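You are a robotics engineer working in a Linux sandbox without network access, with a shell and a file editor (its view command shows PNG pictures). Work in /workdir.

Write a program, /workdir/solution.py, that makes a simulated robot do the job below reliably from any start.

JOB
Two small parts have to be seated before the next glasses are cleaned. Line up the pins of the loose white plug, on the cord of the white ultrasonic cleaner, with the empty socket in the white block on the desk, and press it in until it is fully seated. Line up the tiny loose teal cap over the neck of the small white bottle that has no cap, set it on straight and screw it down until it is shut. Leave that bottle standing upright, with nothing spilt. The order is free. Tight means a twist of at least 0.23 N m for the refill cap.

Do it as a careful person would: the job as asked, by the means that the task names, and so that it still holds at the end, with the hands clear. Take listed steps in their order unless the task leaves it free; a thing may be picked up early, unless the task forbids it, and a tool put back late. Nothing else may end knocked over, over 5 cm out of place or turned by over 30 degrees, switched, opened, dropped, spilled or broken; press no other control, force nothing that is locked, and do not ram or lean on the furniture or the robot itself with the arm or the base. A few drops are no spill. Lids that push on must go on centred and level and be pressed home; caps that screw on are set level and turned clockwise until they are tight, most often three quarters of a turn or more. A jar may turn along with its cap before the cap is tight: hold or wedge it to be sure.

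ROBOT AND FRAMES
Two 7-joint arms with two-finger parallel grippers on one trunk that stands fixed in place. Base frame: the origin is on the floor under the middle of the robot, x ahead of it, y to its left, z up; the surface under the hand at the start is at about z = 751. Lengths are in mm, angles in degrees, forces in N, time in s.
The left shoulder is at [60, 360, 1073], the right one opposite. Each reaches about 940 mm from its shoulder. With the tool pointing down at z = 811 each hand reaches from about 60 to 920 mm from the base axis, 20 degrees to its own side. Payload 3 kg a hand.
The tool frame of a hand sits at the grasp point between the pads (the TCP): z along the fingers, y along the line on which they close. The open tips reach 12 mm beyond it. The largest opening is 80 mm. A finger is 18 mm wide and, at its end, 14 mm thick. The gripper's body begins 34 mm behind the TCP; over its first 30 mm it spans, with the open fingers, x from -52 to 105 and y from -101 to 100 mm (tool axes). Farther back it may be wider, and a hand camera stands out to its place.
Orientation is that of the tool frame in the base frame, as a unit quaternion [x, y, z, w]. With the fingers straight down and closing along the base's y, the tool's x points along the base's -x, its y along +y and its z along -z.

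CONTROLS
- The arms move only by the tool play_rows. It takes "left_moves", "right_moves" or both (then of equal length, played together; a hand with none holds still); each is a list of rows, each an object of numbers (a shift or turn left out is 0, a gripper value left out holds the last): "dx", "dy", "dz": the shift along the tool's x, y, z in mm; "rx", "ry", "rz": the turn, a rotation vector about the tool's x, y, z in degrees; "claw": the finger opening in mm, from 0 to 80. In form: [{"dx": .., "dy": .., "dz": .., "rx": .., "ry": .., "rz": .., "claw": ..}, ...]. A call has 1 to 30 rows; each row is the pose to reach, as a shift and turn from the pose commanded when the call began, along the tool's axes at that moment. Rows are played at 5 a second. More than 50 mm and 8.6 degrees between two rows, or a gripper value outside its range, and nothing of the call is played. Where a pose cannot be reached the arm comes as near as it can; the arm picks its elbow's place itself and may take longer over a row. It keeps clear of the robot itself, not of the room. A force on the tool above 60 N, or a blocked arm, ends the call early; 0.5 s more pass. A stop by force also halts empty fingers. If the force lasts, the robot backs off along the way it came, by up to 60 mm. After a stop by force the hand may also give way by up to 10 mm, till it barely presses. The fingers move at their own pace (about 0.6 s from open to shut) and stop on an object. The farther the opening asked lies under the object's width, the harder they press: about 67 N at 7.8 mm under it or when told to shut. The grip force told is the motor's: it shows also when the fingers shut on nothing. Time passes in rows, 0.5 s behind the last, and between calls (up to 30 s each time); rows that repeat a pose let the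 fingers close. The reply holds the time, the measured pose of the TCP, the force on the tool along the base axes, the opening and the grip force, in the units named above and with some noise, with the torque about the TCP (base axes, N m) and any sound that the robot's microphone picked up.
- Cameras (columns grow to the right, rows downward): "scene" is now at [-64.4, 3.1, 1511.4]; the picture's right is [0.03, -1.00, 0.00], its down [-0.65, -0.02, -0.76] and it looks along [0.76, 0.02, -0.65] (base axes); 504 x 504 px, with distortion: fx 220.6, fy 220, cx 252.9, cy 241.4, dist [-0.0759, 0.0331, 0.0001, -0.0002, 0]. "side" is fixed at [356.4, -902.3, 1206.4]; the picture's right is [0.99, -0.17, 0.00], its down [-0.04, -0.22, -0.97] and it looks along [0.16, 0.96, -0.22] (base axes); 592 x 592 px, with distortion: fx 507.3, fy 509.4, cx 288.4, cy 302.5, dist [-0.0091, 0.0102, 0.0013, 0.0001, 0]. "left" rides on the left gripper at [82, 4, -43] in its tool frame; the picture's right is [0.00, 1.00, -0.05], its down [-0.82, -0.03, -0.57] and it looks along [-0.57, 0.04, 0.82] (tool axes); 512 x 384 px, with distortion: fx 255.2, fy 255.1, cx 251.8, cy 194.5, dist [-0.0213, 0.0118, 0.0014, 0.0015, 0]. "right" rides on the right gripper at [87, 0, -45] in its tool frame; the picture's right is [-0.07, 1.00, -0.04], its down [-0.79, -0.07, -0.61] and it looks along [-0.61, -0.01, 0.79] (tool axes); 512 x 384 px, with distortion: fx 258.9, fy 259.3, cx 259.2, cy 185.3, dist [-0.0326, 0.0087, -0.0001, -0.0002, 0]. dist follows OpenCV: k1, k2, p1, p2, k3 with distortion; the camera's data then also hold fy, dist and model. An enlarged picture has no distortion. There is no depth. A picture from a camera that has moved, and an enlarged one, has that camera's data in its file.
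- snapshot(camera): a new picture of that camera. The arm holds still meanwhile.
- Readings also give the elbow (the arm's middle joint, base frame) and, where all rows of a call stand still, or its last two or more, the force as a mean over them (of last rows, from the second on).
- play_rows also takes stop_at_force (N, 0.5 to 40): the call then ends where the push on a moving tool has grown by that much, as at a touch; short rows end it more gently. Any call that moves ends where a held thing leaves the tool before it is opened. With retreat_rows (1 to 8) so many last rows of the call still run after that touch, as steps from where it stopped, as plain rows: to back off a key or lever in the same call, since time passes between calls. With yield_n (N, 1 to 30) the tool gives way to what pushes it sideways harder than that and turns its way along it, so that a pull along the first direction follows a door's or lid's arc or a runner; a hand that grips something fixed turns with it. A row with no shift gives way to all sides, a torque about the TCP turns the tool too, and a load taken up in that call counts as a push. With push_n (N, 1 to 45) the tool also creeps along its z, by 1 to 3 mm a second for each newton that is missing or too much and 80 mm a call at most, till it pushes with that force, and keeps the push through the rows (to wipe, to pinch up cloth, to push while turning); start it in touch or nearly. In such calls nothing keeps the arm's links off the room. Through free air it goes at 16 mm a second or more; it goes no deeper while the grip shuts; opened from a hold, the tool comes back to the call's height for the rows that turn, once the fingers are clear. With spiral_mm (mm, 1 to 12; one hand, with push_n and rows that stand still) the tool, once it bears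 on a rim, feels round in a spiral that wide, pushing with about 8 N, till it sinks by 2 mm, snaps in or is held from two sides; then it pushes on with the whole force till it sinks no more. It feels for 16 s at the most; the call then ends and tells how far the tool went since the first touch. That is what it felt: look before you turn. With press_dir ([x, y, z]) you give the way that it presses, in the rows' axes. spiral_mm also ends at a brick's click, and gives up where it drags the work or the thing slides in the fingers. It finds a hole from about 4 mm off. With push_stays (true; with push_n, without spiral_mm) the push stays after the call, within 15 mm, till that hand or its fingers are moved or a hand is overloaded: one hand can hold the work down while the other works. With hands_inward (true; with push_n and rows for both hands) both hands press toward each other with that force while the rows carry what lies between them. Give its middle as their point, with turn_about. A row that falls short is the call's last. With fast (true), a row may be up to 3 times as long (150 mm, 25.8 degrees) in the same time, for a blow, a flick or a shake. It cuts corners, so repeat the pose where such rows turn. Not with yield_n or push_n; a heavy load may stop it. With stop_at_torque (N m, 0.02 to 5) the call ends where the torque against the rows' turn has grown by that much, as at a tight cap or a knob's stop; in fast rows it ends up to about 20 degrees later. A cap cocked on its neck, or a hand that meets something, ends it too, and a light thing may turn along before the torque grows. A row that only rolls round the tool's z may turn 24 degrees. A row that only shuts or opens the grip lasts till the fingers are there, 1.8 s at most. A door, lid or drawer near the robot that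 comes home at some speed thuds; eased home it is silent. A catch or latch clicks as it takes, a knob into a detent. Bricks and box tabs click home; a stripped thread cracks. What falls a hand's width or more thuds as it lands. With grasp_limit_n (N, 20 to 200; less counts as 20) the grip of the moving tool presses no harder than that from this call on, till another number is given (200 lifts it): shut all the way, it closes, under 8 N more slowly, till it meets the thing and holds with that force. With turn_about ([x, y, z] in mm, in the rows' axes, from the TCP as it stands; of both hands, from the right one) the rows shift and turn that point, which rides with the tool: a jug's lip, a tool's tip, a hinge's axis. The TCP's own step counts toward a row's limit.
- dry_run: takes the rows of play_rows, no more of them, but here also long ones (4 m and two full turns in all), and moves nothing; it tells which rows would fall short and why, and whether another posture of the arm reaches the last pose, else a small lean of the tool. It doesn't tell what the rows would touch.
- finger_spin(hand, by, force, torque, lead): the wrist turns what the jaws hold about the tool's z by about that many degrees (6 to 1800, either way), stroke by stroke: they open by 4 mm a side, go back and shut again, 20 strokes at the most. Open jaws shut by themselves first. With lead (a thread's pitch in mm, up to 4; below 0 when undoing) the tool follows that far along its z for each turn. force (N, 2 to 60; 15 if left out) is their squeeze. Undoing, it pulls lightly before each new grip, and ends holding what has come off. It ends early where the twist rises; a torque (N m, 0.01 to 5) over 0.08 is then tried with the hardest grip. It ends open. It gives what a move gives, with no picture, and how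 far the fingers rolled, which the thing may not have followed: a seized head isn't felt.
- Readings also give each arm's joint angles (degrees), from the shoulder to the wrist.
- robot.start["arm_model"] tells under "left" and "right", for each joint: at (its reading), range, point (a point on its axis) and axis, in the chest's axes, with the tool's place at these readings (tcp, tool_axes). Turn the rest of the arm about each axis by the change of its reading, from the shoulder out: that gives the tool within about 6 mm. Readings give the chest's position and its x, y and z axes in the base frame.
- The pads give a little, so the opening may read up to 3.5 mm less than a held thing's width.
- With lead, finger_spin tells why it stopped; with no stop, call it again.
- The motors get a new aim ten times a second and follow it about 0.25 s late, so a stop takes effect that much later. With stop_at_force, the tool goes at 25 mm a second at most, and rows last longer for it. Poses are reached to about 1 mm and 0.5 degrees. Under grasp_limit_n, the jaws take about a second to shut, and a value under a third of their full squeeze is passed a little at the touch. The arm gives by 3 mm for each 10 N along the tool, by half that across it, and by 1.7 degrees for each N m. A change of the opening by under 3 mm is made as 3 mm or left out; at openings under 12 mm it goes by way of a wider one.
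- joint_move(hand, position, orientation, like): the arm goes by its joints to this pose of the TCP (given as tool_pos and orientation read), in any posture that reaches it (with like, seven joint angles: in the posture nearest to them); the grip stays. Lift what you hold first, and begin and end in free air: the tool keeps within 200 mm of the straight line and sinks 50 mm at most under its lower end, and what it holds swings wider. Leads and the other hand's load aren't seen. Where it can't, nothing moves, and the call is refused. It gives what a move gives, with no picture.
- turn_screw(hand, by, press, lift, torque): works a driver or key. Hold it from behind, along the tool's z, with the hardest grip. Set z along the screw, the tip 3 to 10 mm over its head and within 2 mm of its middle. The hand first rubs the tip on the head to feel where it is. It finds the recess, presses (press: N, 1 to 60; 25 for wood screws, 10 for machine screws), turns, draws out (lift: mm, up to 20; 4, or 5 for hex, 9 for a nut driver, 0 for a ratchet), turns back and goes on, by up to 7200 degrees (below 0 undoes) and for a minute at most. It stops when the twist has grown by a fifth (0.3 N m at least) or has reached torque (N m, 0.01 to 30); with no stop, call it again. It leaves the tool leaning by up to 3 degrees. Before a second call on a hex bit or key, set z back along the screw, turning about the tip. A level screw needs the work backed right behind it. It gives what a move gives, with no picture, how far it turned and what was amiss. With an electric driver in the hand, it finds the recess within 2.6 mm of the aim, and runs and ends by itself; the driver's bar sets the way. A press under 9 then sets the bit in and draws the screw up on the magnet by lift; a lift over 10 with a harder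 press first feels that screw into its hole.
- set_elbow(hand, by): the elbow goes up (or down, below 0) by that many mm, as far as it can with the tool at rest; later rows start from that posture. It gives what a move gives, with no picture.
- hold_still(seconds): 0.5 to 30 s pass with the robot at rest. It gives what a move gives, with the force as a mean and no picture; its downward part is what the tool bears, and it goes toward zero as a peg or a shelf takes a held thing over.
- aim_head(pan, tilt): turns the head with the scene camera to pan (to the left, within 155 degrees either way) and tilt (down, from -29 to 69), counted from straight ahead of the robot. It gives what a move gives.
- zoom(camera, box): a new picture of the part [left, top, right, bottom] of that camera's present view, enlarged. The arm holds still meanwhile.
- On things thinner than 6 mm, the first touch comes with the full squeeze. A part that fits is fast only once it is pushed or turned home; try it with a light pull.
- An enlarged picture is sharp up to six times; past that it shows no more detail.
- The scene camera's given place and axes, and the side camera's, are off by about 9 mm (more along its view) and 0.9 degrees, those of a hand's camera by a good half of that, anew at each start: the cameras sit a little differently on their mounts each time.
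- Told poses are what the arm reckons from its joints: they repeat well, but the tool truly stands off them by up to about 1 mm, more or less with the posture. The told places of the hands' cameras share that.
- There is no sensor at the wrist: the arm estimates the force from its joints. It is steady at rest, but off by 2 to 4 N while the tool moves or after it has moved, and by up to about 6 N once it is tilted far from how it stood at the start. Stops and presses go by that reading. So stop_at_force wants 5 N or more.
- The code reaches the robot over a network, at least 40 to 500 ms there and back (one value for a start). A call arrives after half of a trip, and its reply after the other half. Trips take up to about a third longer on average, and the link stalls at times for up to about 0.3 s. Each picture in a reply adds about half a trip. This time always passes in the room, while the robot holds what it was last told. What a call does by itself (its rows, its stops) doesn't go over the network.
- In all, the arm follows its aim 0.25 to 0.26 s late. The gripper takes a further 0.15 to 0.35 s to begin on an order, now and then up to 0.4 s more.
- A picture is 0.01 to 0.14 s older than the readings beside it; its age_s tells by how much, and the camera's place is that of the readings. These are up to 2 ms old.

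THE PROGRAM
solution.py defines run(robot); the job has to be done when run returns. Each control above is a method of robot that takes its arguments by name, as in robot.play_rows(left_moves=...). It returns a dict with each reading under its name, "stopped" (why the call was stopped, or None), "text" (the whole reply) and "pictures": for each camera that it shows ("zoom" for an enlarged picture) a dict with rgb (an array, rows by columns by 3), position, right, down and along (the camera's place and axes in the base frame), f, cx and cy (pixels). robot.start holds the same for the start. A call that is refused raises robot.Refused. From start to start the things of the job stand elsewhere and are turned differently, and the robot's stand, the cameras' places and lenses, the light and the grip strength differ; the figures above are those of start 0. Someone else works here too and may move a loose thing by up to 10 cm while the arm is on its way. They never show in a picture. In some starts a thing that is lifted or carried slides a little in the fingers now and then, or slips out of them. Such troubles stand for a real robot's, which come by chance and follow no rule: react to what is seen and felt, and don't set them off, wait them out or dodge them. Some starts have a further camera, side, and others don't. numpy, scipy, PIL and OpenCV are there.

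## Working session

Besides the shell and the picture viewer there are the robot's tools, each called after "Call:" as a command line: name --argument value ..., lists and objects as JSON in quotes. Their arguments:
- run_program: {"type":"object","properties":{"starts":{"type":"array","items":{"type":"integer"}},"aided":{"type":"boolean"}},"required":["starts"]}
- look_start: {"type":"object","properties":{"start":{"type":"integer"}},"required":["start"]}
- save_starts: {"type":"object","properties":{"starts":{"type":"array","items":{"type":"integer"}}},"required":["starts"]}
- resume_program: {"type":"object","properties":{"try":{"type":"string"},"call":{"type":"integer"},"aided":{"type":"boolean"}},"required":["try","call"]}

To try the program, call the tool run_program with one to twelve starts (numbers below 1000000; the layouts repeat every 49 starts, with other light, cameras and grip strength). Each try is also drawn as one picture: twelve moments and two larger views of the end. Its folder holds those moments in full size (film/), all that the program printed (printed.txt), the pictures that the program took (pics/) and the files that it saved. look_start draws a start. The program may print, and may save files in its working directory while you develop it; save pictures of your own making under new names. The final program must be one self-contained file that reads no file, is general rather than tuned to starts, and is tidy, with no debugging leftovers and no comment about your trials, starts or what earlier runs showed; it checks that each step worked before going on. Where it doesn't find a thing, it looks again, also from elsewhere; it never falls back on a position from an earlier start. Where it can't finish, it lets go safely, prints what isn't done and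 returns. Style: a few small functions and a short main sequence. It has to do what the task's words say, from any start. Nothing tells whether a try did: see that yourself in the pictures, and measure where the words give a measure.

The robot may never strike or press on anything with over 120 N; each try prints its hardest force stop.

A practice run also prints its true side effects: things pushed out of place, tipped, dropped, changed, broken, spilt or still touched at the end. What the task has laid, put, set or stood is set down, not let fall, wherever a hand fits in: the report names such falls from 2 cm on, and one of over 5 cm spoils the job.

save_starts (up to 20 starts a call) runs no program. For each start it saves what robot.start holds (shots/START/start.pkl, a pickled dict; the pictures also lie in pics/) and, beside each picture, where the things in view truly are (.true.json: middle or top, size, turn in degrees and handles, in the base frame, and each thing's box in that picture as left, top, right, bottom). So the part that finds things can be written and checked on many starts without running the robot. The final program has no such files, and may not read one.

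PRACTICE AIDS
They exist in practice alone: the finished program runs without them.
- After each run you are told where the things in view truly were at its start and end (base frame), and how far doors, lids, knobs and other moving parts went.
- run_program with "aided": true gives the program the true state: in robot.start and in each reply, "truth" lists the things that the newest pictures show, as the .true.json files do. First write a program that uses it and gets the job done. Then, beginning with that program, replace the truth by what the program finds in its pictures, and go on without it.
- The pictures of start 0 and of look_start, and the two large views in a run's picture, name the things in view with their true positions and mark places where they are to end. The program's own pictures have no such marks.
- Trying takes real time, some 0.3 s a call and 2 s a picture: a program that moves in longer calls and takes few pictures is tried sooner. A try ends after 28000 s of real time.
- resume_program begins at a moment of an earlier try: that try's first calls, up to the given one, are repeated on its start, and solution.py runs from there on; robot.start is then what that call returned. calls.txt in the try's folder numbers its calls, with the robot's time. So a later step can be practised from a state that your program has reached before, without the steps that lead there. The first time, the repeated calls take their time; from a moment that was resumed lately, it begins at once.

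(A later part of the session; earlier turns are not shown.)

```bash
cd /workdir && cat src/i_plugging.py src/j_main.py dev/t3.py dev/aid.py dev/mk.sh dev/mkr.sh
```

```text
def reach_for_plug(plan, plug):
    """Follow the plan as far as its grasp, looking at the plug twice on the way in case it has moved."""
    _, arm, route, _ = begin([plan])
    arm.grip(PLUG_CLAW)
    seen = plug
    for stops in ([route[1], route[2] @ pose(-32 * UP)], [route[2]]):
        share, seen = fit(PLUG, seen, [arm.view(seen[:3, 3], 55)], (3, 3, 1, 4, 4, 4), (10, 7, 5, 4, 3, 2, 1.5, 1.5))
        moved = (seen - plug)[:3, 3] * (1, 1, 0)
        log('  confirm plug', round(share,2), (seen - plug)[:3, 3], turn_of(inverse(plug) @ seen))  # DEBUG
        if share < 0.55 or length(moved) > 15:
            arm.move(route[0], 15)
            raise Failed("the plug is no longer where it was seen")
        for stop in stops:
            arm.approach(shifted(stop, moved))


def shift_plug(plan, plug):
    """Lay the plug elsewhere, and let it go little by little so that its cord does not fling it."""
    _, arm, route, _ = plan
    reach_for_plug(plan, plug)
    try:
        arm.take(38)
        arm.put_down(route[3:-1])
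        for claw in np.arange(arm.read("finger_gap"), PLUG_CLAW, 3.5)[1:]:
            arm.grip(claw)
    finally:
        arm.withdraw(PLUG_CLAW + 6, 75)


def drag_plug(plan):
    _, arm, route, _ = begin([plan])
    arm.grip(36)
    arm.approach(route[1])
    try:
        arm.take(6.5, 20)
        arm.carry(route[2:-1])
    finally:
        arm.withdraw(36, 75)


def enter_socket(arm, held):
    """Bring the pins of the held plug into the holes, far enough for it to stay there."""
    room, outs = arm.cell.room, np.array([4, 8, 11, 14])

    def gap():
        return (inverse(seat_of(room)) @ arm.tool @ held)[2, 3]

    for _ in range(3):
        plug = arm.tool @ held
        view = arm.view(plug[:3, 3], 42)
        guesses = plug @ pose(turn=[(pitch, roll, 0) for pitch in (0, 15, -15) for roll in (0, 12, -12)])
        share, seen = best_fit(fit(PLUG, guess, [view], (0.5, 3, 3, 5, 4, 1), (6, 5, 4, 3, 2, 1.5, 1.2, 1)) for guess in guesses)
        d = inverse(plug) @ seen; log('  in hand', round(share,2), d[:3, 3], turn_of(d)); store('hand', view=pack(view), plug=plug, seen=seen, truth=tr().get(PN[0]), gap=arm.read('finger_gap'), tool=arm.tool)  # DEBUG
        held = inverse(arm.tool) @ seen
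        plan = arm.choose([[seat_of(room, k) @ inverse(held) for k in (50, 27, out)] for out in outs], 44, -outs / 2, seeds=())
        if not plan:
            raise Failed("the plug has turned in the fingers")
        ready, near, home = plan.route
        arm.settle(near)
        show(arm, '  near', PN + ['socket'])  # DEBUG
        arm.move(home, 2, stop_at_force=8)
        show(arm, '  touch %.1f' % gap(), PN)  # DEBUG
        if gap() > 15.5:
            arm.press(room.desk[:3, 0], 15, spiral_mm=5)
            show(arm, '  spiral %.1f' % gap(), PN)  # DEBUG
        if gap() < 15.5:
            arm.move(shifted(arm.tool, (home - arm.tool)[:3, 3] @ room.desk[:3, 0] * room.desk[:3, 0]), 2, stop_at_force=15)
            show(arm, '  in %.1f' % gap(), PN)  # DEBUG
            return
        arm.carry([ready])
    raise Failed("the pins did not find the holes")


def insert_plug(plan, plug):
    """Carry the plug to the socket and leave it sticking there; failing that, lay it back."""
    _, arm, route, _ = plan
    reach_for_plug(plan, plug)
    try:
        arm.take(38)
        arm.carry(route[3:-1])
        try:
            enter_socket(arm, inverse(route[-2]) @ seat_of(arm.cell.room, 50))
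        except Failed:
            arm.put_down(route[-2:1:-1])
            raise
    finally:
        arm.withdraw(PLUG_CLAW, 70)


def bring_plug(cell):
    """Lay the plug where one grasp can bring it to the socket, if need be, and stick it in."""
    for moves in range(4):
        plug, cord = find_plug(cell)
        cell.right.park()
        direct = plan_plugging(cell, plug, cord)
        shift = None if direct and direct.worth > 0.5 - 1.5 * moves else plan_shifting(cell, plug, cord)
        if shift:
            shift_plug(shift, plug)
        elif direct:
            return insert_plug(direct, plug)
        else:
            drag_plug(plan_dragging(cell, cord))
    raise Failed("the plug could not be laid within reach")


def press_plug(cell):
    """Press the plug home with the tips of the shut fingers, harder each time till it snaps in."""
    room, routes, merits = cell.room, [], []
    inward = room.desk[:3, 0]
    for lean, heading, way_round in itertools.product((85, 75, 65), (0, 15, -15, 30), (1, -1)):
        tip = room.desk @ tool_pose((-23, 0, 80), heading + 90 - 90 * way_round, lean * way_round) @ pose(-12 * UP)
        routes.append([shifted(tip, ahead * inward) for ahead in (-60, 1)])
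        merits.append(-((90 - lean) / 20) ** 2 - (heading / 20) ** 2 + way_round / 4)
    _, arm, route, _ = begin([arm.choose(routes, 0, merits, margin=20, least=3) for arm in cell.arms])
    log('  press with', arm.side, brief(route[0])); gap = lambda: (route[1] - arm.tool)[:3, 3] @ inward - 3  # DEBUG
    arm.grip(0, 20)
    try:
        arm.move(route[1], 3, stop_at_force=6)
        show(arm, '  touch %.1f' % gap(), PN)  # DEBUG
        for force in (18, 30, 40, 45, 45):
            arm.press(inward, force)
            show(arm, '  press %d %.1f' % (force, gap()), PN)  # DEBUG
            if "snap" in cell.sounds:
                return arm.press(inward, force)
            if (arm.tool - route[1])[:3, 3] @ inward > 4:
                raise Failed("the plug is not in the socket")
        arm.move(shifted(arm.tool, 2 * inward))
    finally:
        arm.move(route[0], 10)
        show(arm, '  after', PN + ['socket'])  # DEBUG
        arm.grip(80)


def socket_is_empty(cell):
    cell.park()
    holes = cell.room.at(0, 0, 80)
    return find_holes(cell.view(holes, 70), holes[2]) is not None


def plug_in(cell):
    find_bottle(cell)
    if socket_is_empty(cell):
        cell.sounds = ""
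        bring_plug(cell)
    press_plug(cell)
    if "snap" not in cell.sounds or socket_is_empty(cell):
        raise Failed("the plug did not go home")


# ---------------------------------------------------------------- the job

def persist(step, cell, tries):
    """Try the step till it works; tells whether it did."""
    for count in range(tries):
        cell.variety = 0.15 * count
        try:
            step(cell)
            return True
        except Failed as trouble:
            print(f"{step.__name__}, try {count + 1}: {trouble}")
            log('TROUBLE', step.__name__, trouble); dump()  # DEBUG
    return False


def run(robot):
    cell = Cell(robot)
    ready = persist(survey, cell, 3)
    if not (ready and persist(plug_in, cell, 7)):
        print("Not done: the plug is not seated in the socket.")
    if not (ready and persist(shut_bottle, cell, 7)):
        print("Not done: the cap is not screwed tight on the bottle.")
    persist(Cell.park, cell, 3)
def run(robot):
    cell=Cell(robot)
    attempt(lambda: persist(survey,cell,2) and persist(plug_in,cell,2))
    attempt(cell.park); finish(cell)
import pickle, time, traceback
np.set_printoptions(precision=2,suppress=True,linewidth=220)
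LOG=open('log.txt','w'); CALLS=open('long.txt','w'); DATA={}; CELL=[]; DEPTH=[0]
def log(*a):
    print(*a,file=LOG,flush=True); print(*a,file=CALLS,flush=True)
def tr(cell=None): return {k:v[-1] for k,v in DATA.get('truth',{}).items()}
def brief(x):
    if isinstance(x,Fit): return 'Fit(%.2f %s)'%(x.share,brief(x.place))
    if isinstance(x,Plan): return 'Plan(%.2f %s %s %s)'%(x.worth,x.arm.side,x.postures[0].round(),brief(x.route[-1]))
    if isinstance(x,np.ndarray) and x.shape==(4,4): return '%s z%s h%.0f'%(x[:3,3].round(1),x[:3,2].round(2),heading_of(x))
    if isinstance(x,np.ndarray) and x.size>12: return 'arr%s'%(x.shape,)
    if isinstance(x,tuple): return ' | '.join(map(brief,x))
    if isinstance(x,float): return '%.2f'%x
    return str(x)
def show(arm,tag,names=()):
    o=arm.cell.state;T=tr();h=arm.side
    log(tag,o['time'],o[h+'_tool_pos'],'F',o[h+'_wrist_force'],'gap',o[h+'_finger_gap'],*[(T[n]['centre'],T[n]['yaw'],T[n]['tilt']) for n in names if n in T])
def pack(v): return dict(rgb=cv2.imencode('.png',v.raw)[1],position=v.pose[:3,3],right=v.pose[:3,0],down=v.pose[:3,1],along=v.pose[:3,2],f=v.focal,cx=v.middle[0],cy=v.middle[1])
def dump(): pickle.dump(DATA,open('data.pkl','wb'))
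class Spy:
    def __init__(s,r): s.r=r; s.start=r.start; s.Refused=r.Refused; s.note(r.start); s.n=0
    def note(s,o):
        for t in o.get('truth',[]):
            if t['name']=='refill cap' and t['centre'][1]>380 and t['centre'][2]>800: continue
            DATA.setdefault('truth',{}).setdefault(t['name'],[]).append(t)
        return o
    def __getattr__(s,n):
        def call(**k):
            s.n+=1
            try: o=s.note(getattr(s.r,n)(**k))
            except s.Refused as e:
                log('REFUSED',s.n,n,e,np.round(k.get('like',0)),np.round(k.get('position',0)),'from',CELL and 'hand' in k and CELL[0].state[k['hand']+'_joint angles']); raise
            h=k.get('hand') or ('left' if 'left_moves' in k else 'right' if 'right_moves' in k else None)
            if h:
                extra=[l[:200] for l in o['text'].split('\n') if not l.startswith(('left_','right_','chest','head','time','right joints','left joints','stops so far'))]
                line=('   #%d'%s.n,n[:5],h[0],o['time'],o[h+'_tool_pos'],'F',o[h+'_wrist_force'],'Tz',o['left_ft_torque'][2],o['right_ft_torque'][2],'gap',o[h+'_finger_gap'],o[h+'_grasp_force'],np.round(o[h+'_joint angles']),{a:b for a,b in k.items() if a in('push_n','stop_at_force','spiral_mm')} or '',extra or '')
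                (log if (extra and n=='play_rows' and 'stop_at_force' not in k) or (o['stopped'] and n!='play_rows') else lambda *a:print(*a,file=CALLS,flush=True))(*line)
            else: print('   #%d'%s.n,n,k.get('camera',''),file=CALLS)
            return o
        return call
_vi=View.__init__
def _v(s,p,*a): _vi(s,p,*a); s.raw=np.asarray(p['rgb'],np.uint8)
View.__init__=_v
_ci=Cell.__init__
def _c(s,r): _ci(s,Spy(r)); CELL[:]=[s]
Cell.__init__=_c
def trace(name,note=None,owner=None):
    f=getattr(owner,name) if owner else globals().get(name)
    if f is None: return
    def g(*a,**k):
        t=time.process_time()
        try: r=f(*a,**k)
        except Failed as e: log('#%d'%CELL[0].robot.n,name,'FAILED',e); raise
        log('#%d'%CELL[0].robot.n,name,brief(r) if r is not None else '',(note(r,*a,**k) or '') if note else '','(%.0fs)'%(time.process_time()-t) if time.process_time()-t>5 else ''); return r
    g.__name__=name
    setattr(owner,name,g) if owner else globals().__setitem__(name,g)
def store(tag,**k): DATA.setdefault(tag,[]).append(k)
def _sv(r,cell):
    DATA['desk']=cell.room.desk; DATA['corr']=cell.corrections
    return 'socket %s yaw %.1f '%(cell.room.at(11,0,80).round(1),turn_of(cell.room.desk)[2]-90)+' '.join(str(np.r_[c[:3,3],turn_of(c)].round(1)) for c in cell.corrections.values())+' n=%d'%calibrate.n
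trace('survey',_sv)
trace('measure',lambda r,c,s,f,**k:('cap' if s is CAP else 'bottle')+' '+getattr(c,'side','scene'))
trace('fit_plug',lambda r,room,v,c:store('fit_plug',views=[pack(x) for x in v],middle=c,r=tuple(r)) or 'n%d sc %.0f'%(len(v),trace_cord.score))
trace('spot_plug',lambda r,room,v:store('cord' if len(v)>3 else 'cord0',views=[pack(x) for x in v],place=r,boxes=dict(room.boxes),score=trace_cord.score))
trace('find_plug',lambda r,cell:DATA['cord'][-1].update(plug=r[0],r=r[1]))
trace('hook',lambda r,arm,held,mouth,h,t:'held %s turn %d depth %.1f'%(brief(held),t,(arm.tool@held)[2,3]-mouth[2]))
trace('stroke',lambda r,arm,*a:'%s gap %s F %s'%(arm.tool[:3,3].round(1),a[1],arm.other.read('wrist_force')))
for n in ('set_cap','plan_screwing','screw_cap'): trace(n)
def attempt(f,*a):
    try: f(*a); return True
    except Failed as e: log('failed',e)
    except Exception: log(traceback.format_exc())
    finally: dump()
trace('fit_cap',lambda r,v,m:store('fit_cap',views=[pack(x) for x in v],middle=m,r=tuple(r),truth=tr().get('refill cap')) or 'hollow %.2f'%fit_cap.hollow)
def _pd(p,cell,plug,cord):
    if not p: return 'NONE'
    G=p.route[2]; sw=np.diff(np.unwrap([heading_of(T) for T in p.route],period=360)).sum()
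    return '{%s l%.0f h%.1f a%.0f w%.0f}'%('side' if abs(G[:3,1]@plug[:3,0])>.7 else 'END',np.degrees(np.arccos(-G[2,2])),hindrance(p.arm,G,cord),(inverse(G)@p.route[1])[1,3],sw)
trace('plan_plugging',_pd); trace('plan_shifting',_pd)
for n in ('rearrange_cap','plan_dragging','shift_plug','drag_plug','insert_plug','press_plug','socket_is_empty','find_bottle'): trace(n)
PN=['ultrasonic cleaner plug']
def resumed(robot,desk,corr):
    class R:
        start=dict(robot.start); Refused=robot.Refused
        def __getattr__(s,n): return getattr(robot,n)
    R.start['pictures']={}
    for c in ('scene','left','right'):
        o=robot.snapshot(camera=c); p=dict(R.start['pictures'],**o['pictures']); R.start.update(o); R.start['pictures']=p
    cell=Cell(R()); DATA['desk']=cell.room.desk=np.array(desk); DATA['corr']={k:np.array(v) for k,v in corr.items()}; cell.corrections={k:np.array(v) for k,v in corr.items()}
    return cell
def finish(cell):
    if cell.room.desk is not None: cell.view(cell.room.at(-200,180,40),380)
    U=DATA.get('truth',{}).get('ultrasonic cleaner')
    if U: log('CLEANER moved',np.subtract(U[-1]['centre'],U[0]['centre']))
    log('END',cell.state['time']); dump()
    cell.do('aim_head',pan=120,tilt=0)
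#!/bin/bash
# mk.sh test-file [src parts...]
cd /workdir; t=$1; cat src/[a-y]_*.py dev/aid.py $t > solution.py
#!/bin/bash
# mkr.sh test-file run-folder [index of the plug state]
cd /workdir; dev/mk.sh $1
python - $2 ${3:-0} >> solution.py <<'PY'
import sys,pickle
D=pickle.load(open(f'/workdir/runs/{sys.argv[1]}/data.pkl','rb'))
print('DESK=',D['desk'].tolist()); print('CORR=',{k:v.tolist() for k,v in D['corr'].items()})
if 'cord' in D:
    e=D['cord'][int(sys.argv[2])]; print('BOTTLE0=',[[float(x) for x in p] for p in e['boxes']['bottle']])
    if 'plug' in e: print('PLUG0=np.array(',e['plug'].tolist(),')'); print('CORD0=np.array(',e['r'].round(1).tolist(),')')
PY
```

```bash
cd /workdir && cat src/d_view.py src/e_fit.py src/f_find.py
```

```text
# ---------------------------------------------------------------- pictures

class View:
    """A picture with its camera."""

    def __init__(self, picture, correction=np.eye(4)):
        self.rgb = cv2.GaussianBlur(np.asarray(picture["rgb"], np.float32), (0, 0), 1)
        axes = np.array([picture[name] for name in ("right", "down", "along")]).T
        self.pose = pose(picture["position"], turn_of(axes)) @ correction
        self.focal, self.middle = picture["f"], np.array([picture["cx"], picture["cy"]])
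        self.size = np.array(self.rgb.shape[1::-1])
        self.tones = 3 * self.rgb - 2 * self.rgb.mean(2, keepdims=True)

    def project(self, points):
        local = apply(inverse(self.pose), points)
        return self.middle + self.focal * local[..., :2] / local[..., 2:]

    def rays(self, pixels):
        return unit(np.insert(pixels - self.middle, 2, self.focal, -1)) @ self.pose[:3, :3].T

    def on_level(self, pixels, height):
        eye, rays = self.pose[:3, 3], self.rays(pixels)
        return eye + rays * (height - eye[2]) / rays[..., 2:]

    def scale(self, point):
        """Pixels to the mm at that point."""
        return self.focal / apply(inverse(self.pose), point)[..., 2]

    def disc(self, height, width):
        """A filter kernel of that width in mm, for things at that height in the middle of the picture."""
        size = int(width * self.scale(self.on_level(self.size / 2, height))) | 1
        return cv2.getStructuringElement(cv2.MORPH_ELLIPSE, (size, size))


def circle(radius, height=0.0):
    angles = np.linspace(0, 2 * np.pi, 48, endpoint=False)
    return np.c_[radius * np.cos(angles), radius * np.sin(angles), np.full(48, height)]


def sample(image, pixels):
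    return cv2.remap(image, pixels.astype(np.float32), None, cv2.INTER_LINEAR, borderMode=cv2.BORDER_REPLICATE)


def find_holes(view, height):
    """Pixels of the socket's left and right hole: a pair of black dots on a wide, light ground."""
    grey = view.rgb.mean(2)
    ground = cv2.morphologyEx(grey, cv2.MORPH_CLOSE, view.disc(height, 10))
    dark = 0.65 - grey / (ground + 1)
    labels, count = ndimage.label(dark > 0)
    dots = np.reshape(ndimage.center_of_mass(dark, labels, range(1, count + 1)), (-1, 2))[:, ::-1]
    places = view.on_level(dots, height)
    best, found = 0.45, None
    for pair in np.argwhere(length(places[:, None] - places - (0, 19, 0)) < 6):
        around = places[pair].mean(0) + np.r_[circle(3), circle(19)][:, ::-1]
        light = sample(grey, view.project(around[None]))
        contrast = (light.min() - sample(grey, dots[None, pair]).max()) / (light.max() + 10)
        if contrast > best:
            best, found = contrast, dots[pair]
    return found


def calibrate(sights, desk):
    """From sights of the holes (camera, view, pixels): the desk frame and how each camera really sits."""
    spreads = {"scene": [5, 5, 11, 0.6, 0.6, 0.6], "left": [3, 3, 7, 0.3, 0.3, 0.3], "right": [3, 3, 7, 0.3, 0.3, 0.3]}

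    def unpack(x):
        errors = x[4:].reshape(3, 6) * list(spreads.values())
        return desk @ pose(x[:3], x[3] * UP), dict(zip(spreads, pose(errors[:, :3], errors[:, 3:])))

    def misses(x):
        frame, corrections = unpack(x)
        holes, found = apply(frame, [(0, 9.5, 80), (0, -9.5, 80)]), [x[4:]]
        for camera, view, pixels in sights:
            local = apply(inverse(view.pose @ corrections[camera]), holes)
            a, b = (pixels - view.middle) * local[:, 2:] / view.focal - local[:, :2]
            found += [(a + b) / 0.8, (a - b) * view.scale(holes[0]) / 0.15]
        return np.concatenate(found)

    calibrate.n = len(sights)  # DEBUG
    return unpack(least_squares(misses, np.zeros(22), loss="soft_l1", f_scale=2).x)


# ---------------------------------------------------------------- shapes and their outlines

def turned(*profile):
    """Points of a body of revolution, from pairs of radius and height."""
    return np.concatenate([circle(*ring) for ring in profile])


def rounded_box(size, radius):
    ball = unit(np.array(list(itertools.product((-1, -0.4, -0.01, 0.01, 0.4, 1), repeat=3))))
    return np.sign(ball) * (np.array(size) / 2 - radius) + radius * ball


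# A shape is a list of convex parts. The origin is under the cap and the bottle, and in the plug's middle.
CAP = [turned((12.2, 0), (12.2, 14), (11.4, 15.2))]
BOTTLE = [turned((19.5, 0), (22.1, 2.6), (22.1, 75.5), (19, 84.3), (9.7, 91)), turned((9.7, 90), (9.7, 104))]
PLUG = [rounded_box((35, 39, 23), 4), apply(pose(2 * UP, (90, 0, 0)), turned((5.2, 18.5), (5.2, 34))),
        *(turned((2.3, -11), (2.3, -29), (1.1, -31)) + (x, 0, 0) for x in (-9.5, 9.5))]


def outline(shape, place, view):
    """Points on the shape's silhouette, their pixels, and the outward directions there in the picture."""
    points, normals, hulls = [], [], []
    for part in shape:
        part = apply(place, part)
        ring = cv2.convexHull(view.project(part).astype(np.float32), returnPoints=False)[:, 0]
        corners = part[np.r_[ring, ring[0]]]
        pixels = view.project(corners)
        sides = np.diff(pixels, axis=0)
        outward = unit(sides[:, ::-1] * (1, -1))
        run = np.r_[0, length(sides).cumsum()]
        stops = np.arange(0, run[-1], view.scale(place[:3, 3]))
        points.append(np.array([np.interp(stops, run, values) for values in corners.T]).T)
        normals.append(outward[np.searchsorted(run, stops, "right") - 1])
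        hulls.append((outward, (outward * pixels[1:]).sum(1)))
    points, normals = np.concatenate(points), np.concatenate(normals)
    pixels = view.project(points)
    shown = ((pixels > 5) & (pixels < view.size - 5)).all(1)
    for outward, levels in hulls:
        shown &= (pixels @ outward.T - levels).max(1) > -0.1
    return points[shown], pixels[shown], normals[shown]


def edges(shape, place, view, reach):
    """For each outline point: how a change of pose moves it, the way to the nearby edge, its blur and its strength."""
    points, pixels, normals = outline(shape, place, view)
    if not len(points):
        return np.zeros((0, 9))
    ways, scale = np.linspace(-reach, reach, 31), view.scale(points)[:, None]
    line = pixels[:, None] + (ways * scale)[..., None] * normals[:, None]
    ahead, behind = (sample(view.tones, line + side * normals[:, None]) for side in (1.5, -1.5))
    change = length(ahead - behind) / (length(ahead + behind).mean(1, keepdims=True) + 100)
    odds = (change * np.exp(-(ways / reach) ** 2) + 1e-4) ** 4
    odds /= odds.sum(1, keepdims=True)
    way = odds @ ways
    rays = view.rays(pixels) @ view.pose[:3, :3]
    across = np.c_[normals, -(normals * rays[:, :2]).sum(1) / rays[:, 2]] @ view.pose[:3, :3].T @ place[:3, :3]
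    swing = np.radians(np.cross(apply(inverse(place), points), across))
    return np.c_[across, swing, way, odds @ ways ** 2 - way ** 2, np.tanh(change.max(1) / 0.04) ** 2]


def fit(shape, place, views, freedom, reaches=(8, 6, 4, 3, 2, 1.5, 1, 1, 0.7)):
    """Move the shape till its outline lies on edges. Gives the share of it that does, and the pose.

    freedom tells how far it may shift along and turn about each of its axes in one round.
    """
    for reach in reaches:
        found = np.concatenate([edges(shape, place, view, reach) for view in views])
        J, (way, blur, strength) = found[:, :6] * freedom, found[:, 6:].T
        weighted = J.T * strength / (blur + way ** 2 + (reach / 3) ** 2) / 5
        step = np.linalg.solve(weighted @ J + np.eye(6), weighted @ way) * freedom
        place = place @ pose(step[:3], step[3:])
    return Fit((strength * (abs(way) < reach / 2)).sum() / (len(way) + 1), place)


def best_fit(fits):
    return max(fits, key=lambda found: found.share)


def blobs(view, colour, height, narrow, wide):
    """Places at that height where a patch between two widths stands out by that colour, the strongest first."""
    signal = cv2.morphologyEx(np.log(view.rgb + 25) @ np.float32(colour), cv2.MORPH_OPEN, view.disc(height, narrow))
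    ring = [np.roll(signal, step, (0, 1)) for step in circle(len(view.disc(height, wide)) / 2)[::2, :2].astype(int)]
    peaks = cv2.GaussianBlur(signal - np.sort(ring, axis=0)[18], view.disc(height, 2 * narrow).shape, 0)
    rows, columns = np.nonzero((peaks == cv2.dilate(peaks, view.disc(height, 3 * narrow))) & (peaks > 0.03))
    return view.on_level(np.c_[columns, rows][np.argsort(-peaks[rows, columns])], height)


# ---------------------------------------------------------------- finding things

def survey(cell):
    """Find the socket, and with it the desk frame and the true seats of the cameras."""
    for arm in cell.arms:
        arm.move(arm.rest)
    height = 751 + 80
    for pan, y in ((0, -170), (-20, -400), (10, 100)):
        cell.turn_head(pan, 45)
        view = cell.view((870, y, height), 260)
        holes = find_holes(view, height)
        if holes is not None:
            break
    else:
        raise Failed("the socket was not found")
    sights = [("scene", view, holes)]
    cell.room.desk = pose(view.on_level(holes, height).mean(0) - 80 * UP)
    cell.room.boxes["unknown"] = [(-620, -80, 0), (-220, 600, 110)]
    for arm in (cell.right, cell.left):
        for side, slope, distance, roll in ((180, 35, 400, 180), (180, 22, 250, 180), (205, 35, 260, 260),
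                                            (155, 35, 260, 100), (180, 45, 230, 20)):
            target = cell.room.at(0, 0, 80)
            if arm.aim(target, side, slope, distance, (roll, roll - 30, roll + 30)):
                view = arm.view(target, 70)
                holes = find_holes(view, target[2])
                if holes is not None:
                    sights.append((arm.side, view, holes))
                    cell.room.desk, corrections = calibrate(sights, cell.room.desk)
        arm.park()
        if sum(sight[0] == arm.side for sight in sights) < 2:
            raise Failed("the socket could not be seen from near by")
    cell.corrections = corrections
    cell.turn_head(0, 45)


def spots(cell, low, high, colour, height, narrow, wide):
    """Where a thing may be in a part of the desk, with the camera that shows it: the head's, then a hand's."""
    room, low, high = cell.room, np.array(low), np.array(high)
    middle = room.at(*(low + high) / 2, height)
    cell.park()
    for camera, side in ((cell, None), (cell.right, 250), (cell.right, 130)):
        if side is None or camera.aim(middle, side, 60, 420):
            view = camera.view(middle, max(high - low) / 2)
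            places = blobs(view, colour, middle[2], narrow, wide)
            local = apply(inverse(room.desk), places)[:, :2]
            places = places[((local > low) & (local < high)).all(1)]
            yield from [(camera, place) for place in places if not room.hides(place, view.pose[:3, 3])][:3]


def measure(camera, shape, foot, rise=4):
    """The fit of an upright thing that stands near that point; rise is how far its height may be off."""
    height = shape[-1][:, 2].max()
    view = camera.view(foot + height / 2 * UP, 35 + height / 2.5)
    place = fit(shape, pose(foot), [view], (8, 8, 0, 0, 0, 0), (18, 14, 10, 7, 5)).place
    return fit(shape, place, [view], (4, 4, rise, 0, 0, 0), (4, 3, 2, 1.5, 1.5, 1.2, 1.2, 1.2))


def find_bottle(cell):
    """The foot of the bottle that stands in front of the cleaner, and whether the cap is on it."""
    for name in ("unknown", "bottle"):
        cell.room.boxes.pop(name, None)
    for camera, place in spots(cell, (-630, -100), (-210, 610), WHITE, 78, 20, 70):
        share, place = measure(camera, BOTTLE, place - 78 * UP, rise=0)
        if share > 0.65:
            foot = place[:3, 3]
            cell.room.note_bottle(foot)
            view = camera.view(foot + 90 * UP, 60)
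            top, body = np.log(sample(view.rgb, view.project(foot + np.outer((104, 50), UP))[None])[0] + 25) @ TEAL
            return foot, top - body > 0.15
    raise Failed("no standing bottle was found")


def fit_cap(views, middle):
    """The pose of the loose cap, whichever way up it lies. Its open end shows a rim around a hollow."""
    guesses = [pose(middle, spin * UP) @ pose(turn=(tip, 0, 0)) for spin, tip in ((0, 0), (0, 90), (60, 90), (120, 90))]
    share, cap = best_fit(fit(CAP, guess @ pose(-7.6 * UP), views, (5, 5, 5, 10, 10, 0), (14, 10, 7, 5, 4, 3, 2, 1.5, 1.5, 1.5))
                          for guess in guesses)
    ends = (cap, cap @ pose(15.2 * UP, (180, 0, 0)))
    view, k = min(itertools.product(views, (0, 1)), key=lambda pair: unit(pair[0].pose[:3, 3] - middle) @ ends[pair[1]][:3, 2])
    rim, inside = sample(view.rgb[..., 1], view.project(apply(ends[k], np.array([circle(10.8), circle(8)]))))
    fit_cap.hollow = abs(rim - inside).mean() / rim.mean()  # DEBUG
    return Fit(share, ends[k] if abs(rim - inside).mean() > 0.12 * rim.mean() else ends[1 - k])


def find_cap(cell):
    arm = cell.right
    for _, place in spots(cell, (-630, -200), (-100, 610), TEAL, 10, 12, 45):
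        views = [arm.view(place, 40) for side in (235, 180, 125) if arm.aim(place, side, 45, 260)]
        if len(views) > 1:
            share, cap = fit_cap(views, place)
            if share > 0.7:
                return cap
    raise Failed("the cap was not found")


def confirm(arm, shape, foot, slack):
    """The exact foot of a thing, by a look from the hand just before it is touched."""
    share, place = measure(arm, shape, foot)
    if share < 0.6 or length(place[:3, 3] - foot) > slack:
        raise Failed("a thing is no longer where it was seen")
    return place[:3, 3]


def whiteness(view):
    """A picture in which the plug and its cord stand out from the mat, its print and the desk."""
    return np.log(view.rgb + 0.4 * view.rgb.mean()) @ np.float32((0.55, 1, -0.55))


def cord_votes(view, height):
    """For each pixel, from -1 to 1, how much it looks like a part of the cord."""
    vote = np.tanh(cv2.morphologyEx(whiteness(view), cv2.MORPH_TOPHAT, view.disc(height, 16)) / 0.12 - 0.8)
    vote[[0, -1]] = vote[:, [0, -1]] = 0
    return vote


def trace_cord(room, views, cords, goal, slack):
    """The cord's course from one of these beginnings to within slack of the goal, by a beam search in steps of 10 mm."""
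    votes, scores = [cord_votes(view, room.desk[2, 3] + 50) for view in views], np.zeros(len(cords))
    for rest in range(CORD_LENGTH, 0, -10):
        parents = RNG.integers(len(cords), size=30000)
        last = unit(cords[parents, -1] - cords[parents, -2])
        ahead = unit(RNG.normal(last, 0.3))
        points = cords[parents, -1:] + ahead[:, None] * [[3.3], [6.7], [10]]
        tips, height = points[:, -1], points[:, -1, 2] - room.desk[2, 3]
        scores = scores[parents] - 3 * length(ahead - last) ** 2 - np.maximum(-height, height / 300)
        scores -= np.maximum(0, length(tips - goal) - rest - slack)
        for vote, view in zip(votes, views):
            pixels = view.project(cords)
            fresh = (length(pixels[:, :-3] - pixels[:, -1:]) > 7 * view.scale(cords[:, -1:])).all(1)
            scores += np.minimum(sample(vote, view.project(points)).mean(1), fresh[parents]) * 4 / len(views)
        order = np.argsort(-scores)
        keep = order[np.sort(np.unique(tips[order] // 4 @ (1, 1e3, 1e6), return_index=True)[1])[:800]]
        cords, scores = np.concatenate([cords[parents[keep]], tips[keep, None]], 1), scores[keep]
    trace_cord.score = scores[0]  # DEBUG
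    return ndimage.gaussian_filter1d(ndimage.zoom(cords[0], (3, 1), order=1), 2, axis=0, mode="nearest")


def spot_plug(room, views):
    """About where the plug is: the white lump to which the cord leads from the cleaner."""
    outlet = room.at(*CORD_OUTLET)
    end = trace_cord(room, views, RNG.normal(outlet, (10, 10, 2), (800, 1, 3)) + [(-3, 9, 0), (0, 0, 0)], outlet, np.inf)[-4]
    places = RNG.normal((*end[:2], room.desk[2, 3] + 25), (40, 40, 5), (9000, 3))
    votes = -(length(places - end) / 130) ** 2
    for view in views:
        rings = (view.project(places[:, None] + circle(radius) @ view.pose[:3, :3].T) for radius in (9, 36))
        inside, around = (np.sort(sample(whiteness(view), ring)) for ring in rings)
        votes += np.tanh((inside[:, 16] - around[:, 32]) / 0.2) / len(views)
    return places[votes.argmax()]


def fit_plug(room, views, middle):
    """The pose of the plug that lies near that point, whichever way round."""
    def rated(guess):
        share, place = fit(PLUG, guess, views, (5, 5, 5, 10, 10, 10), (6, 5, 4, 3, 2, 1.5, 1.2))
        lowest = apply(place, np.concatenate(PLUG))[:, 2].min() - room.desk[2, 3] - 1
        return Fit(share + place[2, 2] / 50 - max(0, abs(lowest) - 4) / 60, place)

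    guesses = pose(RNG.normal(middle, 4, (50, 3)), RNG.normal(0, 90, (50, 3)))
    best = best_fit(fit(PLUG[:1], guess, views, (5, 5, 5, 12, 12, 12), (16, 12, 10, 8, 6, 5, 4, 3, 3)) for guess in guesses)
    flips = pose(turn=Rotation.create_group("O").as_rotvec(degrees=True))
    for changes in (flips, pose(RNG.normal(0, 2, (16, 3)), RNG.normal(0, 12, (16, 3))), flips):
        best = best_fit(rated(guess) for guess in (best.place, *best.place @ changes))
    return best


def find_plug(cell):
    """The pose of the loose plug, and the course of its cord from there."""
    arm, room = cell.right, cell.room
    cell.park()
    middle, swing = room.at(-130, 150, 40), RNG.normal(0, 30 * cell.variety)
    near, wide = [], [cell.view(middle, 240)]
    wide += [arm.view(middle, 220) for side in (135, 240) if arm.aim(middle, side + swing, 40, 430)]
    place = spot_plug(room, wide)
    for side, slope in ((250, 45), (190, 75), (185, 40), (125, 50)):
        if arm.aim(place, side + swing, slope, 300):
            near.append(arm.view(place, 70))
            wide.append(arm.view((2 * place + room.at(*CORD_OUTLET)) / 3, 200))
    if len(near) > 1:
        share, plug = fit_plug(room, near, spot_plug(room, wide))
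        if share > 0.7:
            return plug, trace_cord(room, wide, apply(plug, [[(0, -24, 2), (0, -34, 2)]]), room.at(*CORD_OUTLET), 50)
    raise Failed("the plug was not found")
```

```bash
cd /workdir && cat src/g_cap.py dev/s3.py /tmp/a.py /tmp/b.py dev/off.py dev/cords.py; ls dev runs | head -150
```

```text
# ---------------------------------------------------------------- the cap

def hook(arm, held, mouth, heading, turn):
    """Catch the neck with one side of the cap's rim, level the cap and lower it; tells whether it sank on."""
    def at(out, depth, tilt):
        rim = pose(mouth, heading * UP) @ pose((10.3 + out, 0, -depth), (0, tilt, 0))
        return rim @ pose((-10.3, 0, 0), (turn - heading) * UP) @ inverse(held)

    arm.settle(at(2.8, -6, 18))
    path = ((2.8, -2, 18), (2.8, 2, 18), (2.8, 2, 18), (0, 2, 18), (-1.5, 2, 18), (-2.2, 2.3, 12), (-2.8, 2.6, 6),
            (-3.3, 3, 0), (-3.3, 3, 0))
    before = arm.read("wrist_force")[2]
    arm.play([inverse(arm.tool) @ at(*step) for step in path])
    if arm.read("wrist_force")[2] - before < 6:
        arm.move(at(-2, 13, 0), 2, stop_at_force=7)
    return (arm.tool @ held)[2, 3] < mouth[2] - 4


def seat_cap(arm, held, bottle, heading):
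    """Set the held cap on the neck, each new try at a slightly different turn."""
    home = bottle
    for turn in (0, 10, -10, 5, -5, 15, 2, 12, -8, 7, -3, -13):
        arm.carry([tool_pose(bottle + 150 * UP, heading)])
        bottle = confirm(arm, BOTTLE, bottle, 25)
        cap = arm.tool @ held
        cap = fit(CAP, cap, [arm.view(cap[:3, 3], 30)], (0.1, 0.3, 3, 0, 0.5, 0), (6, 4, 3, 2, 1.5, 1)).place
        held = inverse(arm.tool) @ cap
        towards_home = heading if (bottle - home) @ arm.tool[:3, 0] > -6 else heading + 180
        if hook(arm, held, bottle + 104 * UP, towards_home, turn):
            return
    raise Failed("the cap did not go on the neck")


def set_cap(plan, cap, bottle):
    """Pick the upright cap up and set it on the bottle."""
    _, arm, route, _ = begin([plan])
    heading = heading_of(route[0])
    arm.grip(50)
    arm.approach(tool_pose(confirm(arm, CAP, cap, 25) + 60 * UP, heading))
    grasp = tool_pose(confirm(arm, CAP, cap, 25) + 16 * UP, heading)
    arm.approach(grasp)
    try:
        arm.take(24.4)
        arm.carry([shifted(grasp, 125 * UP)])
        seat_cap(arm, pose(16 * UP, (180, 0, 0)), bottle, heading)
    except Failed:
        if arm.holds():
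            arm.put_down([shifted(arm.tool, 25 * UP), shifted(grasp, 125 * UP), grasp])
        raise
    finally:
        arm.withdraw(50, 110)


def rearrange_cap(cell, cap, bottle):
    """Move the cap to an open spot and, unless it is upright, tip it about a quarter turn towards that."""
    middle, axis = apply(cap, 7.6 * UP), cap[:3, 2]
    middle[2] = max(apply(cap, CAP[0])[:, 2].min(), cell.room.desk[2, 3]) + 17.5
    headings = range(0, 360, 20) if abs(axis[2]) > 0.7 else [bearing(axis)]
    moves = [(h + a, lean, lean) for h in headings for a in (0, 180) for lean in (0, 30, 45)]
    if axis[2] < 0.7:
        moves += [move for h in headings for low in (-28, -23, -18) for move in ((h, low, 48), (h + 180, 48, low))]
    places = [cell.room.at(-400, y, 17.5) for y in range(-80, 300, 40)]
    place = min((p for p in places if length(p - bottle) > 190), key=lambda p: length(p - middle))
    routes, merits = [], []
    for (heading, first, last), swing in itertools.product(moves, (0, 70, -70, 140, -140)):
        pick, put = tool_pose(middle, heading, first), tool_pose(place, heading + swing, last)
        routes.append([shifted(T, z * UP) for T, z in ((pick, 110), (pick, 0), (pick, 20), (put, 20), (put, 0))])
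        merits.append(abs(last - first) / 10 - abs(swing) / 200)
    _, arm, route, _ = begin([arm.choose(routes, 50, merits, margin=12) for arm in cell.arms])
    arm.grip(50)
    try:
        arm.approach(route[1])
        arm.take(24.4)
        arm.put_down(route[2:])
    finally:
        arm.grip(50)
        arm.move(shifted(arm.tool, 110 * UP), 20)


def put_cap_on(cell, bottle):
    """Bring the cap to where it can be taken from above, if need be, and set it on the bottle."""
    for _ in range(6):
        cap = find_cap(cell)
        foot = cap[:3, 3]
        stops = ((foot, 130, 0), (foot, 16, 0), (foot, 130, 0), (bottle, 150, 0), (bottle, 122, 18), (bottle, 122, -18))
        routes = [[tool_pose(p + z * UP, heading, lean) for p, z, lean in stops] for heading in range(0, 360, 20)]
        plan = cap[2, 2] > 0.9 and best_plan(arm.choose(routes, 50, margin=20, least=6) for arm in cell.arms)
        if plan:
            return set_cap(plan, foot, bottle)
        rearrange_cap(cell, cap, bottle)
    raise Failed("the cap could not be turned upright")


def plan_screwing(cell, bottle):
    """Plans for one hand to hold the bottle from the side and the other to turn the cap from across it."""
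    holds = []
    for arm, heading in itertools.product(cell.arms, range(0, 360, 15)):
        grips = [tool_pose(bottle + z * UP, heading, lean) @ pose((0, 0, -3)) for lean, z in ((84, 62), (78, 57), (70, 50))]
        plan = arm.choose([[g @ pose((50, 0, -80)), g @ pose((10, 0, -55)), g] for g in grips], 70, margin=15, skip=["bottle"])
        holds += [plan] if plan else []
    options = list(itertools.product((50, 62), (245, 225, 205, 185, 165), (60, 30)))
    pairs = []
    for hold in sorted(holds, key=lambda plan: -plan.worth):
        routes = []
        for lean, across, stroke in options:
            turn = [tool_pose(bottle + 108 * UP, heading_of(hold.route[0]) + across - a, lean) for a in (0, stroke)]
            routes.append([turn[0] @ pose((0, 0, -60)), *turn])
        beside = hold.postures[-1]
        turn = hold.arm.other.choose(routes, 40, [o[2] / 50 for o in options], 20, skip=["bottle"], beside=beside)
        pairs += [(hold, turn)] if turn else []
        if len(pairs) == 8:
            break
    if not pairs:
        raise Failed("there is no room for both hands at the bottle")
    return max(pairs, key=lambda pair: pair[0].worth + pair[1].worth)


def stroke(arm, turns, squeeze, enough):
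    """Turn the cap by each of the turns till the twist is enough, and let go. Gives the twist that it bore."""
    def twist():
        return -arm.other.read("ft_torque")[2]

    arm.grip(0, squeeze)
    down, start = -arm.tool[2, :3], twist()
    for turn in turns:
        steps = [pose(turn=down * a) for a in np.linspace(0, turn, int(turn / 7) + 2)[1:]]
        arm.play(steps, **(dict(push_n=6, press_dir=down.tolist()) if turn > 5 else {}))
        if twist() - start > enough:
            break
    loaded = twist()
    arm.grip(40)
    return min(loaded - start, loaded - twist())


def screw_cap(cell, seen):
    """Hold the bottle and turn the cap down till it has borne the twist twice."""
    hold, turn = plan_screwing(cell, seen)
    holder, arm = hold.arm, turn.arm
    sweep = length(turn_of(inverse(turn.route[1]) @ turn.route[2]))
    with contextlib.ExitStack() as afterwards:
        holder.grip(70)
        holder.travel(hold.postures[0])
        holder.move(shifted(hold.route[1], confirm(holder, BOTTLE, seen, 25) - seen), 15)
        afterwards.callback(holder.move, hold.route[0], 15)
        bottle = confirm(holder, BOTTLE, seen, 25)
        holder.approach(shifted(hold.route[2], bottle - seen))
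        afterwards.callback(holder.withdraw, 70, 50)
        holder.take(43, 45)
        arm.grip(40)
        arm.travel(turn.postures[0])
        afterwards.callback(arm.park)
        grasp = shifted(turn.route[1], confirm(arm, CAP, bottle + 96 * UP, 9) - seen - 95 * UP)
        arm.approach(grasp)
        afterwards.callback(arm.withdraw, 40, 60)
        for _ in range(int(900 / sweep)):
            if stroke(arm, [sweep], 22, 1) > 0.1:
                arm.settle(grasp)
                if all(stroke(arm, [1] * 10, 45, 0.45) > 0.3 for _ in range(2)):
                    return
            grasp = shifted(grasp, -sweep / 180 * UP)
            arm.settle(grasp)
    raise Failed("the cap did not become tight")


def shut_bottle(cell):
    bottle, capped = find_bottle(cell)
    if not capped:
        put_cap_on(cell, bottle)
        bottle, capped = find_bottle(cell)
    if not capped:
        raise Failed("the cap is not on the bottle")
    screw_cap(cell, bottle)


# s3.py RUN...: one line per plug move, and top views of each state
exec(open('/workdir/dev/ds.py').read())
import re
ims=[]; N=8
def top(P,c):
    im=np.full((230,200,3),40,np.uint8); im[-1]=im[:,-1]=128
    px=lambda p:np.c_[(320-p[:,1])/2,(80-p[:,0])/2].astype(np.int32)
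    for n in ('cleaner','block','glasses','shelf'): cv2.rectangle(im,*map(tuple,px(np.array(Room().boxes[n]))),(90,90,90))
    for j,part in sorted(enumerate(PLUG),key=lambda a:apply(P,a[1])[:,2].mean()): cv2.fillConvexPoly(im,cv2.convexHull(px(apply(P,part))),(255,255,255) if j<2 else (200,100,255))
    for i in np.argsort(c[:,2]): cv2.circle(im,tuple(px(c)[i]),1,cv2.applyColorMap(np.uint8([[min(255,max(0,c[i,2]*2+30))]]),cv2.COLORMAP_JET)[0,0].tolist(),-1)
    return im
for r in runs(*sys.argv[1:]):
    D=load(r); out=r+':'; L=open(f'/workdir/runs/{r}/long.txt').read().split('\n'); gap=''
    for l in L:
        m=re.search(r' gap ([\d.]+) ',l)
        if m: gap=m[1]
        for pat,fmt in ((r'#(\d+) fit_plug Fit\((\S+).*z\[.* (\S+) ?\]','\n  #{} fit {} z{}'),(r'plan_(\w)\w+ Plan\((\S+) (\w)',' {}({}{})'),(r'plan_.*(\{.*\})','{}'),(r'heard: (snap|thud)',' *{}*'),(r'in hand (\S+)',' h{}'),(r'confirm plug (\S+)',' c{}'),(r'TROUBLE \S+ (.{0,24})',' !{} g'+gap),(r'(shift|drag|insert|press)_plug  ',' {}'),(r'^  (touch|spiral|in) ([-\d.]+) ',' {}{}'),(r'CLEANER moved (.*)','\n  cleaner {}'),(r'^(Traceback|REFUSED)',' {}'),(r'^NOTE (.*)',' {}')):
            m=re.search(pat,l)
            if m: out+=fmt.format(*m.groups())
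        m=re.search(r'unwinding (\S+)\.\d+ off (\S+) score (\S+)',l)
        if m and ' turn ' not in out.split('\n')[-1]: out+=' turn {} off {} sc {}'.format(*m.groups())
    print(out)
    row=[label(top(inverse(D['desk'])@e['plug'],apply(inverse(D['desk']),e['r'])),r[9:]+':%d'%i) for i,e in enumerate(D.get('cord',[])) if 'plug' in e][:N]
    ims+=row+[np.zeros((2,2),np.uint8)]*0
sheet(ims,N)
exec(open('/workdir/dev/off.py').read())
ks=[int(a) for a in sys.argv[1:]] or sorted(int(f[17:-4]) for f in glob.glob('/workdir/dev/cord[0-9]*.pkl'))
def desc(p,cord,plug):
    if not p: return 'NONE'
    a=p.arm; g,h=a.clearance(p.postures,PLUG_CLAW); i=int(np.minimum(g,h).argmin()); G=p.route[2]
    sw=np.diff(np.unwrap([heading_of(T) for T in p.route],period=360)).sum()
    return '%.1f %s %s lean %.0f hind %.1f aside %.0f swing %.0f [%d %s]'%(p.worth,a.side[0],'side' if abs(G[:3,1]@plug[:3,0])>.7 else 'END',np.degrees(np.arccos(-G[2,2])),hindrance(a,G,cord),(inverse(G)@p.route[1])[1,3],sw,i,why(a,p.postures[i],PLUG_CLAW,1))
for k in ks:
    cell,T=fake(k); room=cell.room; room.note_bottle(np.array(T['refill bottle']['centre']))
    P,c=pickle.load(open(f'/workdir/dev/cord{k}.pkl','rb')); plug=room.desk@P; cord=apply(room.desk,c)
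    t=time.time(); p=plan_plugging(cell,plug,cord); t1=time.time()-t
    print(k,'D',desc(p,cord,plug),'%.0fs'%t1,end=' ')
    if not p or p.worth<0.8:
        t=time.time(); p=plan_shifting(cell,plug,cord); print('| S',desc(p,cord,plug),p and apply(inverse(room.desk),p.route[-2][:3,3]).round(),'%.0fs'%(time.time()-t),end='')
    print(flush=True)
exec(open('/workdir/dev/off.py').read())
from collections import Counter
def diag(arm,routes,claw,merit=0,margin=20,least=3,**k):
    routes=np.array(routes); gap=arm.hand_gaps(routes,claw); ok=gap>least
    if arm.side=='left':
        G=np.array([arm.hand_gaps(routes[:,i:i+1],claw) for i in range(routes.shape[1])]); print('  routes',len(routes),'hand ok',ok.sum(),'per pose',(G>least).sum(1),'best merit',np.array(merit)[ok].max().round(1) if ok.any() else None)
    if not ok.any(): return
    order=np.argsort(-np.where(ok,merit,-99))[:min(60,ok.sum())]; now=arm.read('joint angles')
    index=np.repeat(order,len(SEEDS)+1); Q=np.tile([now,*SEEDS],(len(order),1)); out=[]
    for step in range(4*routes.shape[1]-3):
        goals,=between(routes[index,step//4],routes[index,(step+3)//4],[step%4/4])
        Q,keep=arm.kin.solve(Q,goals,5 if step else 20); g,h=arm.clearance(Q,claw); c=np.minimum(g,h)>least
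        if (keep&c).sum()<0.6*len(Q): out.append('%.2f:%d>%d ik%s %s'%(step/4,len(Q),(keep&c).sum(),dict(Counter((np.minimum(Q-arm.kin.low,arm.kin.high-Q).argmin(1)[~keep]+1).tolist()).most_common(2)),dict(Counter(why(arm,q,claw,1).split(':')[0] for q in Q[keep&~c][:40]).most_common(2))))
        Q,index=Q[keep&c],index[keep&c]
        if not len(Q): break
    print('  ',arm.side,len(Q),' | '.join(out))
Arm.choose=diag
for a in sys.argv[1:]:
    k=int(a[1:]); cell,T=fake(k); room=cell.room; room.note_bottle(np.array(T['refill bottle']['centre']))
    P,c=pickle.load(open(f'/workdir/dev/cord{k}.pkl','rb')); plug=room.desk@P; cord=apply(room.desk,c)
    print(a,'plug',P[:3,3].round(),P[2,:3],'bottle',np.round(room.boxes['bottle'][0]),'desk',room.desk[:3,3].round())
    dict(p=plan_plugging,s=plan_shifting,d=lambda c,p,k:plan_dragging(c,k))[a[0]](cell,plug,cord)
import sys,glob,pickle,os,time
sys.path.insert(0,'/workdir/dev')
from truth import things
exec(''.join(open(f).read() for f in sorted(glob.glob('/workdir/src/[a-y]_*.py'))))
np.set_printoptions(precision=2,suppress=True,linewidth=220)
class Fake:
    def __init__(s,k): s.start=pickle.load(open(f'/workdir/shots/{k}/start.pkl','rb'))
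def fake(k):
    cell=Cell(Fake(k)); T=things(k); S=T['socket']
    cell.room.desk=pose(S['centre'],(0,0,S['yaw']+90))@pose((-11,0,-80))
    for a in (cell.left,cell.right):
        Q,ok=a.kin.solve(a.read('joint angles')[None],a.rest[None]); setq(a,Q[0])
    return cell,T
def setq(a,q):
    T=a.kin.chain(np.array(q,float)[None])[0,6]@a.kin.tool; s=a.cell.state
    s[a.side+'_joint angles']=q; s[a.side+'_tool_pos']=T[:3,3]; s[a.side+'_orientation']=Rotation.from_matrix(T[:3,:3]).as_quat()
def why(a,q,claw,n=3):
    c,r=a.kin.spheres(q[None],claw); c=c[:,:-3]; r=r[:-3]; L=apply(inverse(a.cell.room.desk),c[0]); o=[]
    g=L[:,2]-r; o.append((g.min().round(),'floor',int(g.argmin())))
    for name,(lo,hi) in a.cell.room.boxes.items():
        g=length(L-np.clip(L,lo,hi))-r; o.append((g.min().round(),name,int(g.argmin())))
    return ' '.join('%s#%d:%d'%(b,c,a) for a,b,c in sorted(o)[:n])
RAISED=(0,13,17,20,22,27,28,32,33,37,43,44,47)
def guess_plug(k,T):
    t=T['ultrasonic cleaner plug']; tilt=t['tilt']*(-1 if k in RAISED else 1)
    return pose(t['centre'],t['yaw']*UP)@pose(turn=(tilt,0,0))@pose(9.5*UP)
# cords.py RUN...: refresh cord pkls from runs, check against truth
exec(open('/workdir/dev/ds.py').read())
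for r in runs(*sys.argv[1:]):
    D=load(r); k=int(r.split('start')[1])%49
    t=D.get('truth',{}).get('ultrasonic cleaner plug',[None])[0]
    if 'cord' not in D: print(r,'NO CORD',[round(e['score']) for e in D.get('cord0',[])],[f['r'][0] for f in D.get('fit_plug',[])]); continue
    e=D['cord'][0]; P=e['plug']; f=[f for f in D['fit_plug'] if f['r'][0]>0.65][0]
    pickle.dump((inverse(D['desk'])@P,apply(inverse(D['desk']),e['r'])),open(f'/workdir/dev/cord{k}.pkl','wb'))
    if 'cord0' in D: print(r,'s0 %.0f s %.0f fit %.2f'%(D['cord0'][0]['score'],e['score'],f['r'][0]),t and ('err',(apply(P,-9.5*UP)-t['centre']).round().tolist(),round((bearing(P[:3,0])-t['yaw']+180)%360-180)),'outlet',apply(inverse(D['desk']),D['cord0'][0]['r'][0]).round())
dev:
aid.py
base0.py
base1.py
cord0.pkl
cord1.pkl
cord13.pkl
cord17.pkl
cord18.pkl
cord20.pkl
cord22.pkl
cord23.pkl
cord28.pkl
cord3.pkl
cord32.pkl
cord33.pkl
cord34.pkl
cord35.pkl
cord36.pkl
cord37.pkl
cord38.pkl
cord39.pkl
cord4.pkl
cord40.pkl
cord42.pkl
cord43.pkl
cord44.pkl
cord45.pkl
cord46.pkl
cord48.pkl
cord8.pkl
cord9.pkl
cords.py
ds.py
kin0.py
last.py
layout.py
mk.sh
mkr.sh
mont.py
off.py
ov.py
plot.py
s2.sh
s3.py
sum.py
t1.py
t2.py
t3.py
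t4.py
t5.py
t6.py
t7.py
t_cap.py
t_help.py
t_hook.py
t_plug.py
t_two.py
truth.py
x_lib.py

runs:
002_start1
005_start0
006_start0
006_start1
006_start10
006_start2
006_start33
006_start36
007_start0
008_start0
009_start17
010_start17
011_start17
012_start38
013_start38
014_start23
014_start28
014_start33
014_start45
015_start17
016_start17
017_start38
017_start5
018_start38
019_start0
019_start20
019_start28
019_start38
020_start0
021_start0
022_start0
023_start0
023_start38
024_start0
024_start38
025_start0
025_start38
026_start0
027_start13
027_start32
028_start13
028_start32
029_start106
029_start107
029_start121
029_start131
029_start132
029_start133
029_start134
029_start138
029_start140
029_start143
029_start144
029_start99
030_start0
030_start3
030_start38
030_start4
031_start3
032_start3
033_start3
034_start3
035_start3
036_start0
036_start3
036_start38
036_start4
037_start0
037_start1
037_start13
037_start20
037_start28
037_start32
037_start33
037_start37
038_start37
039_start0
040_start17
040_start18
040_start22
040_start27
040_start29
040_start39
040_start41
040_start43
040_start44
040_start47
040_start48
```

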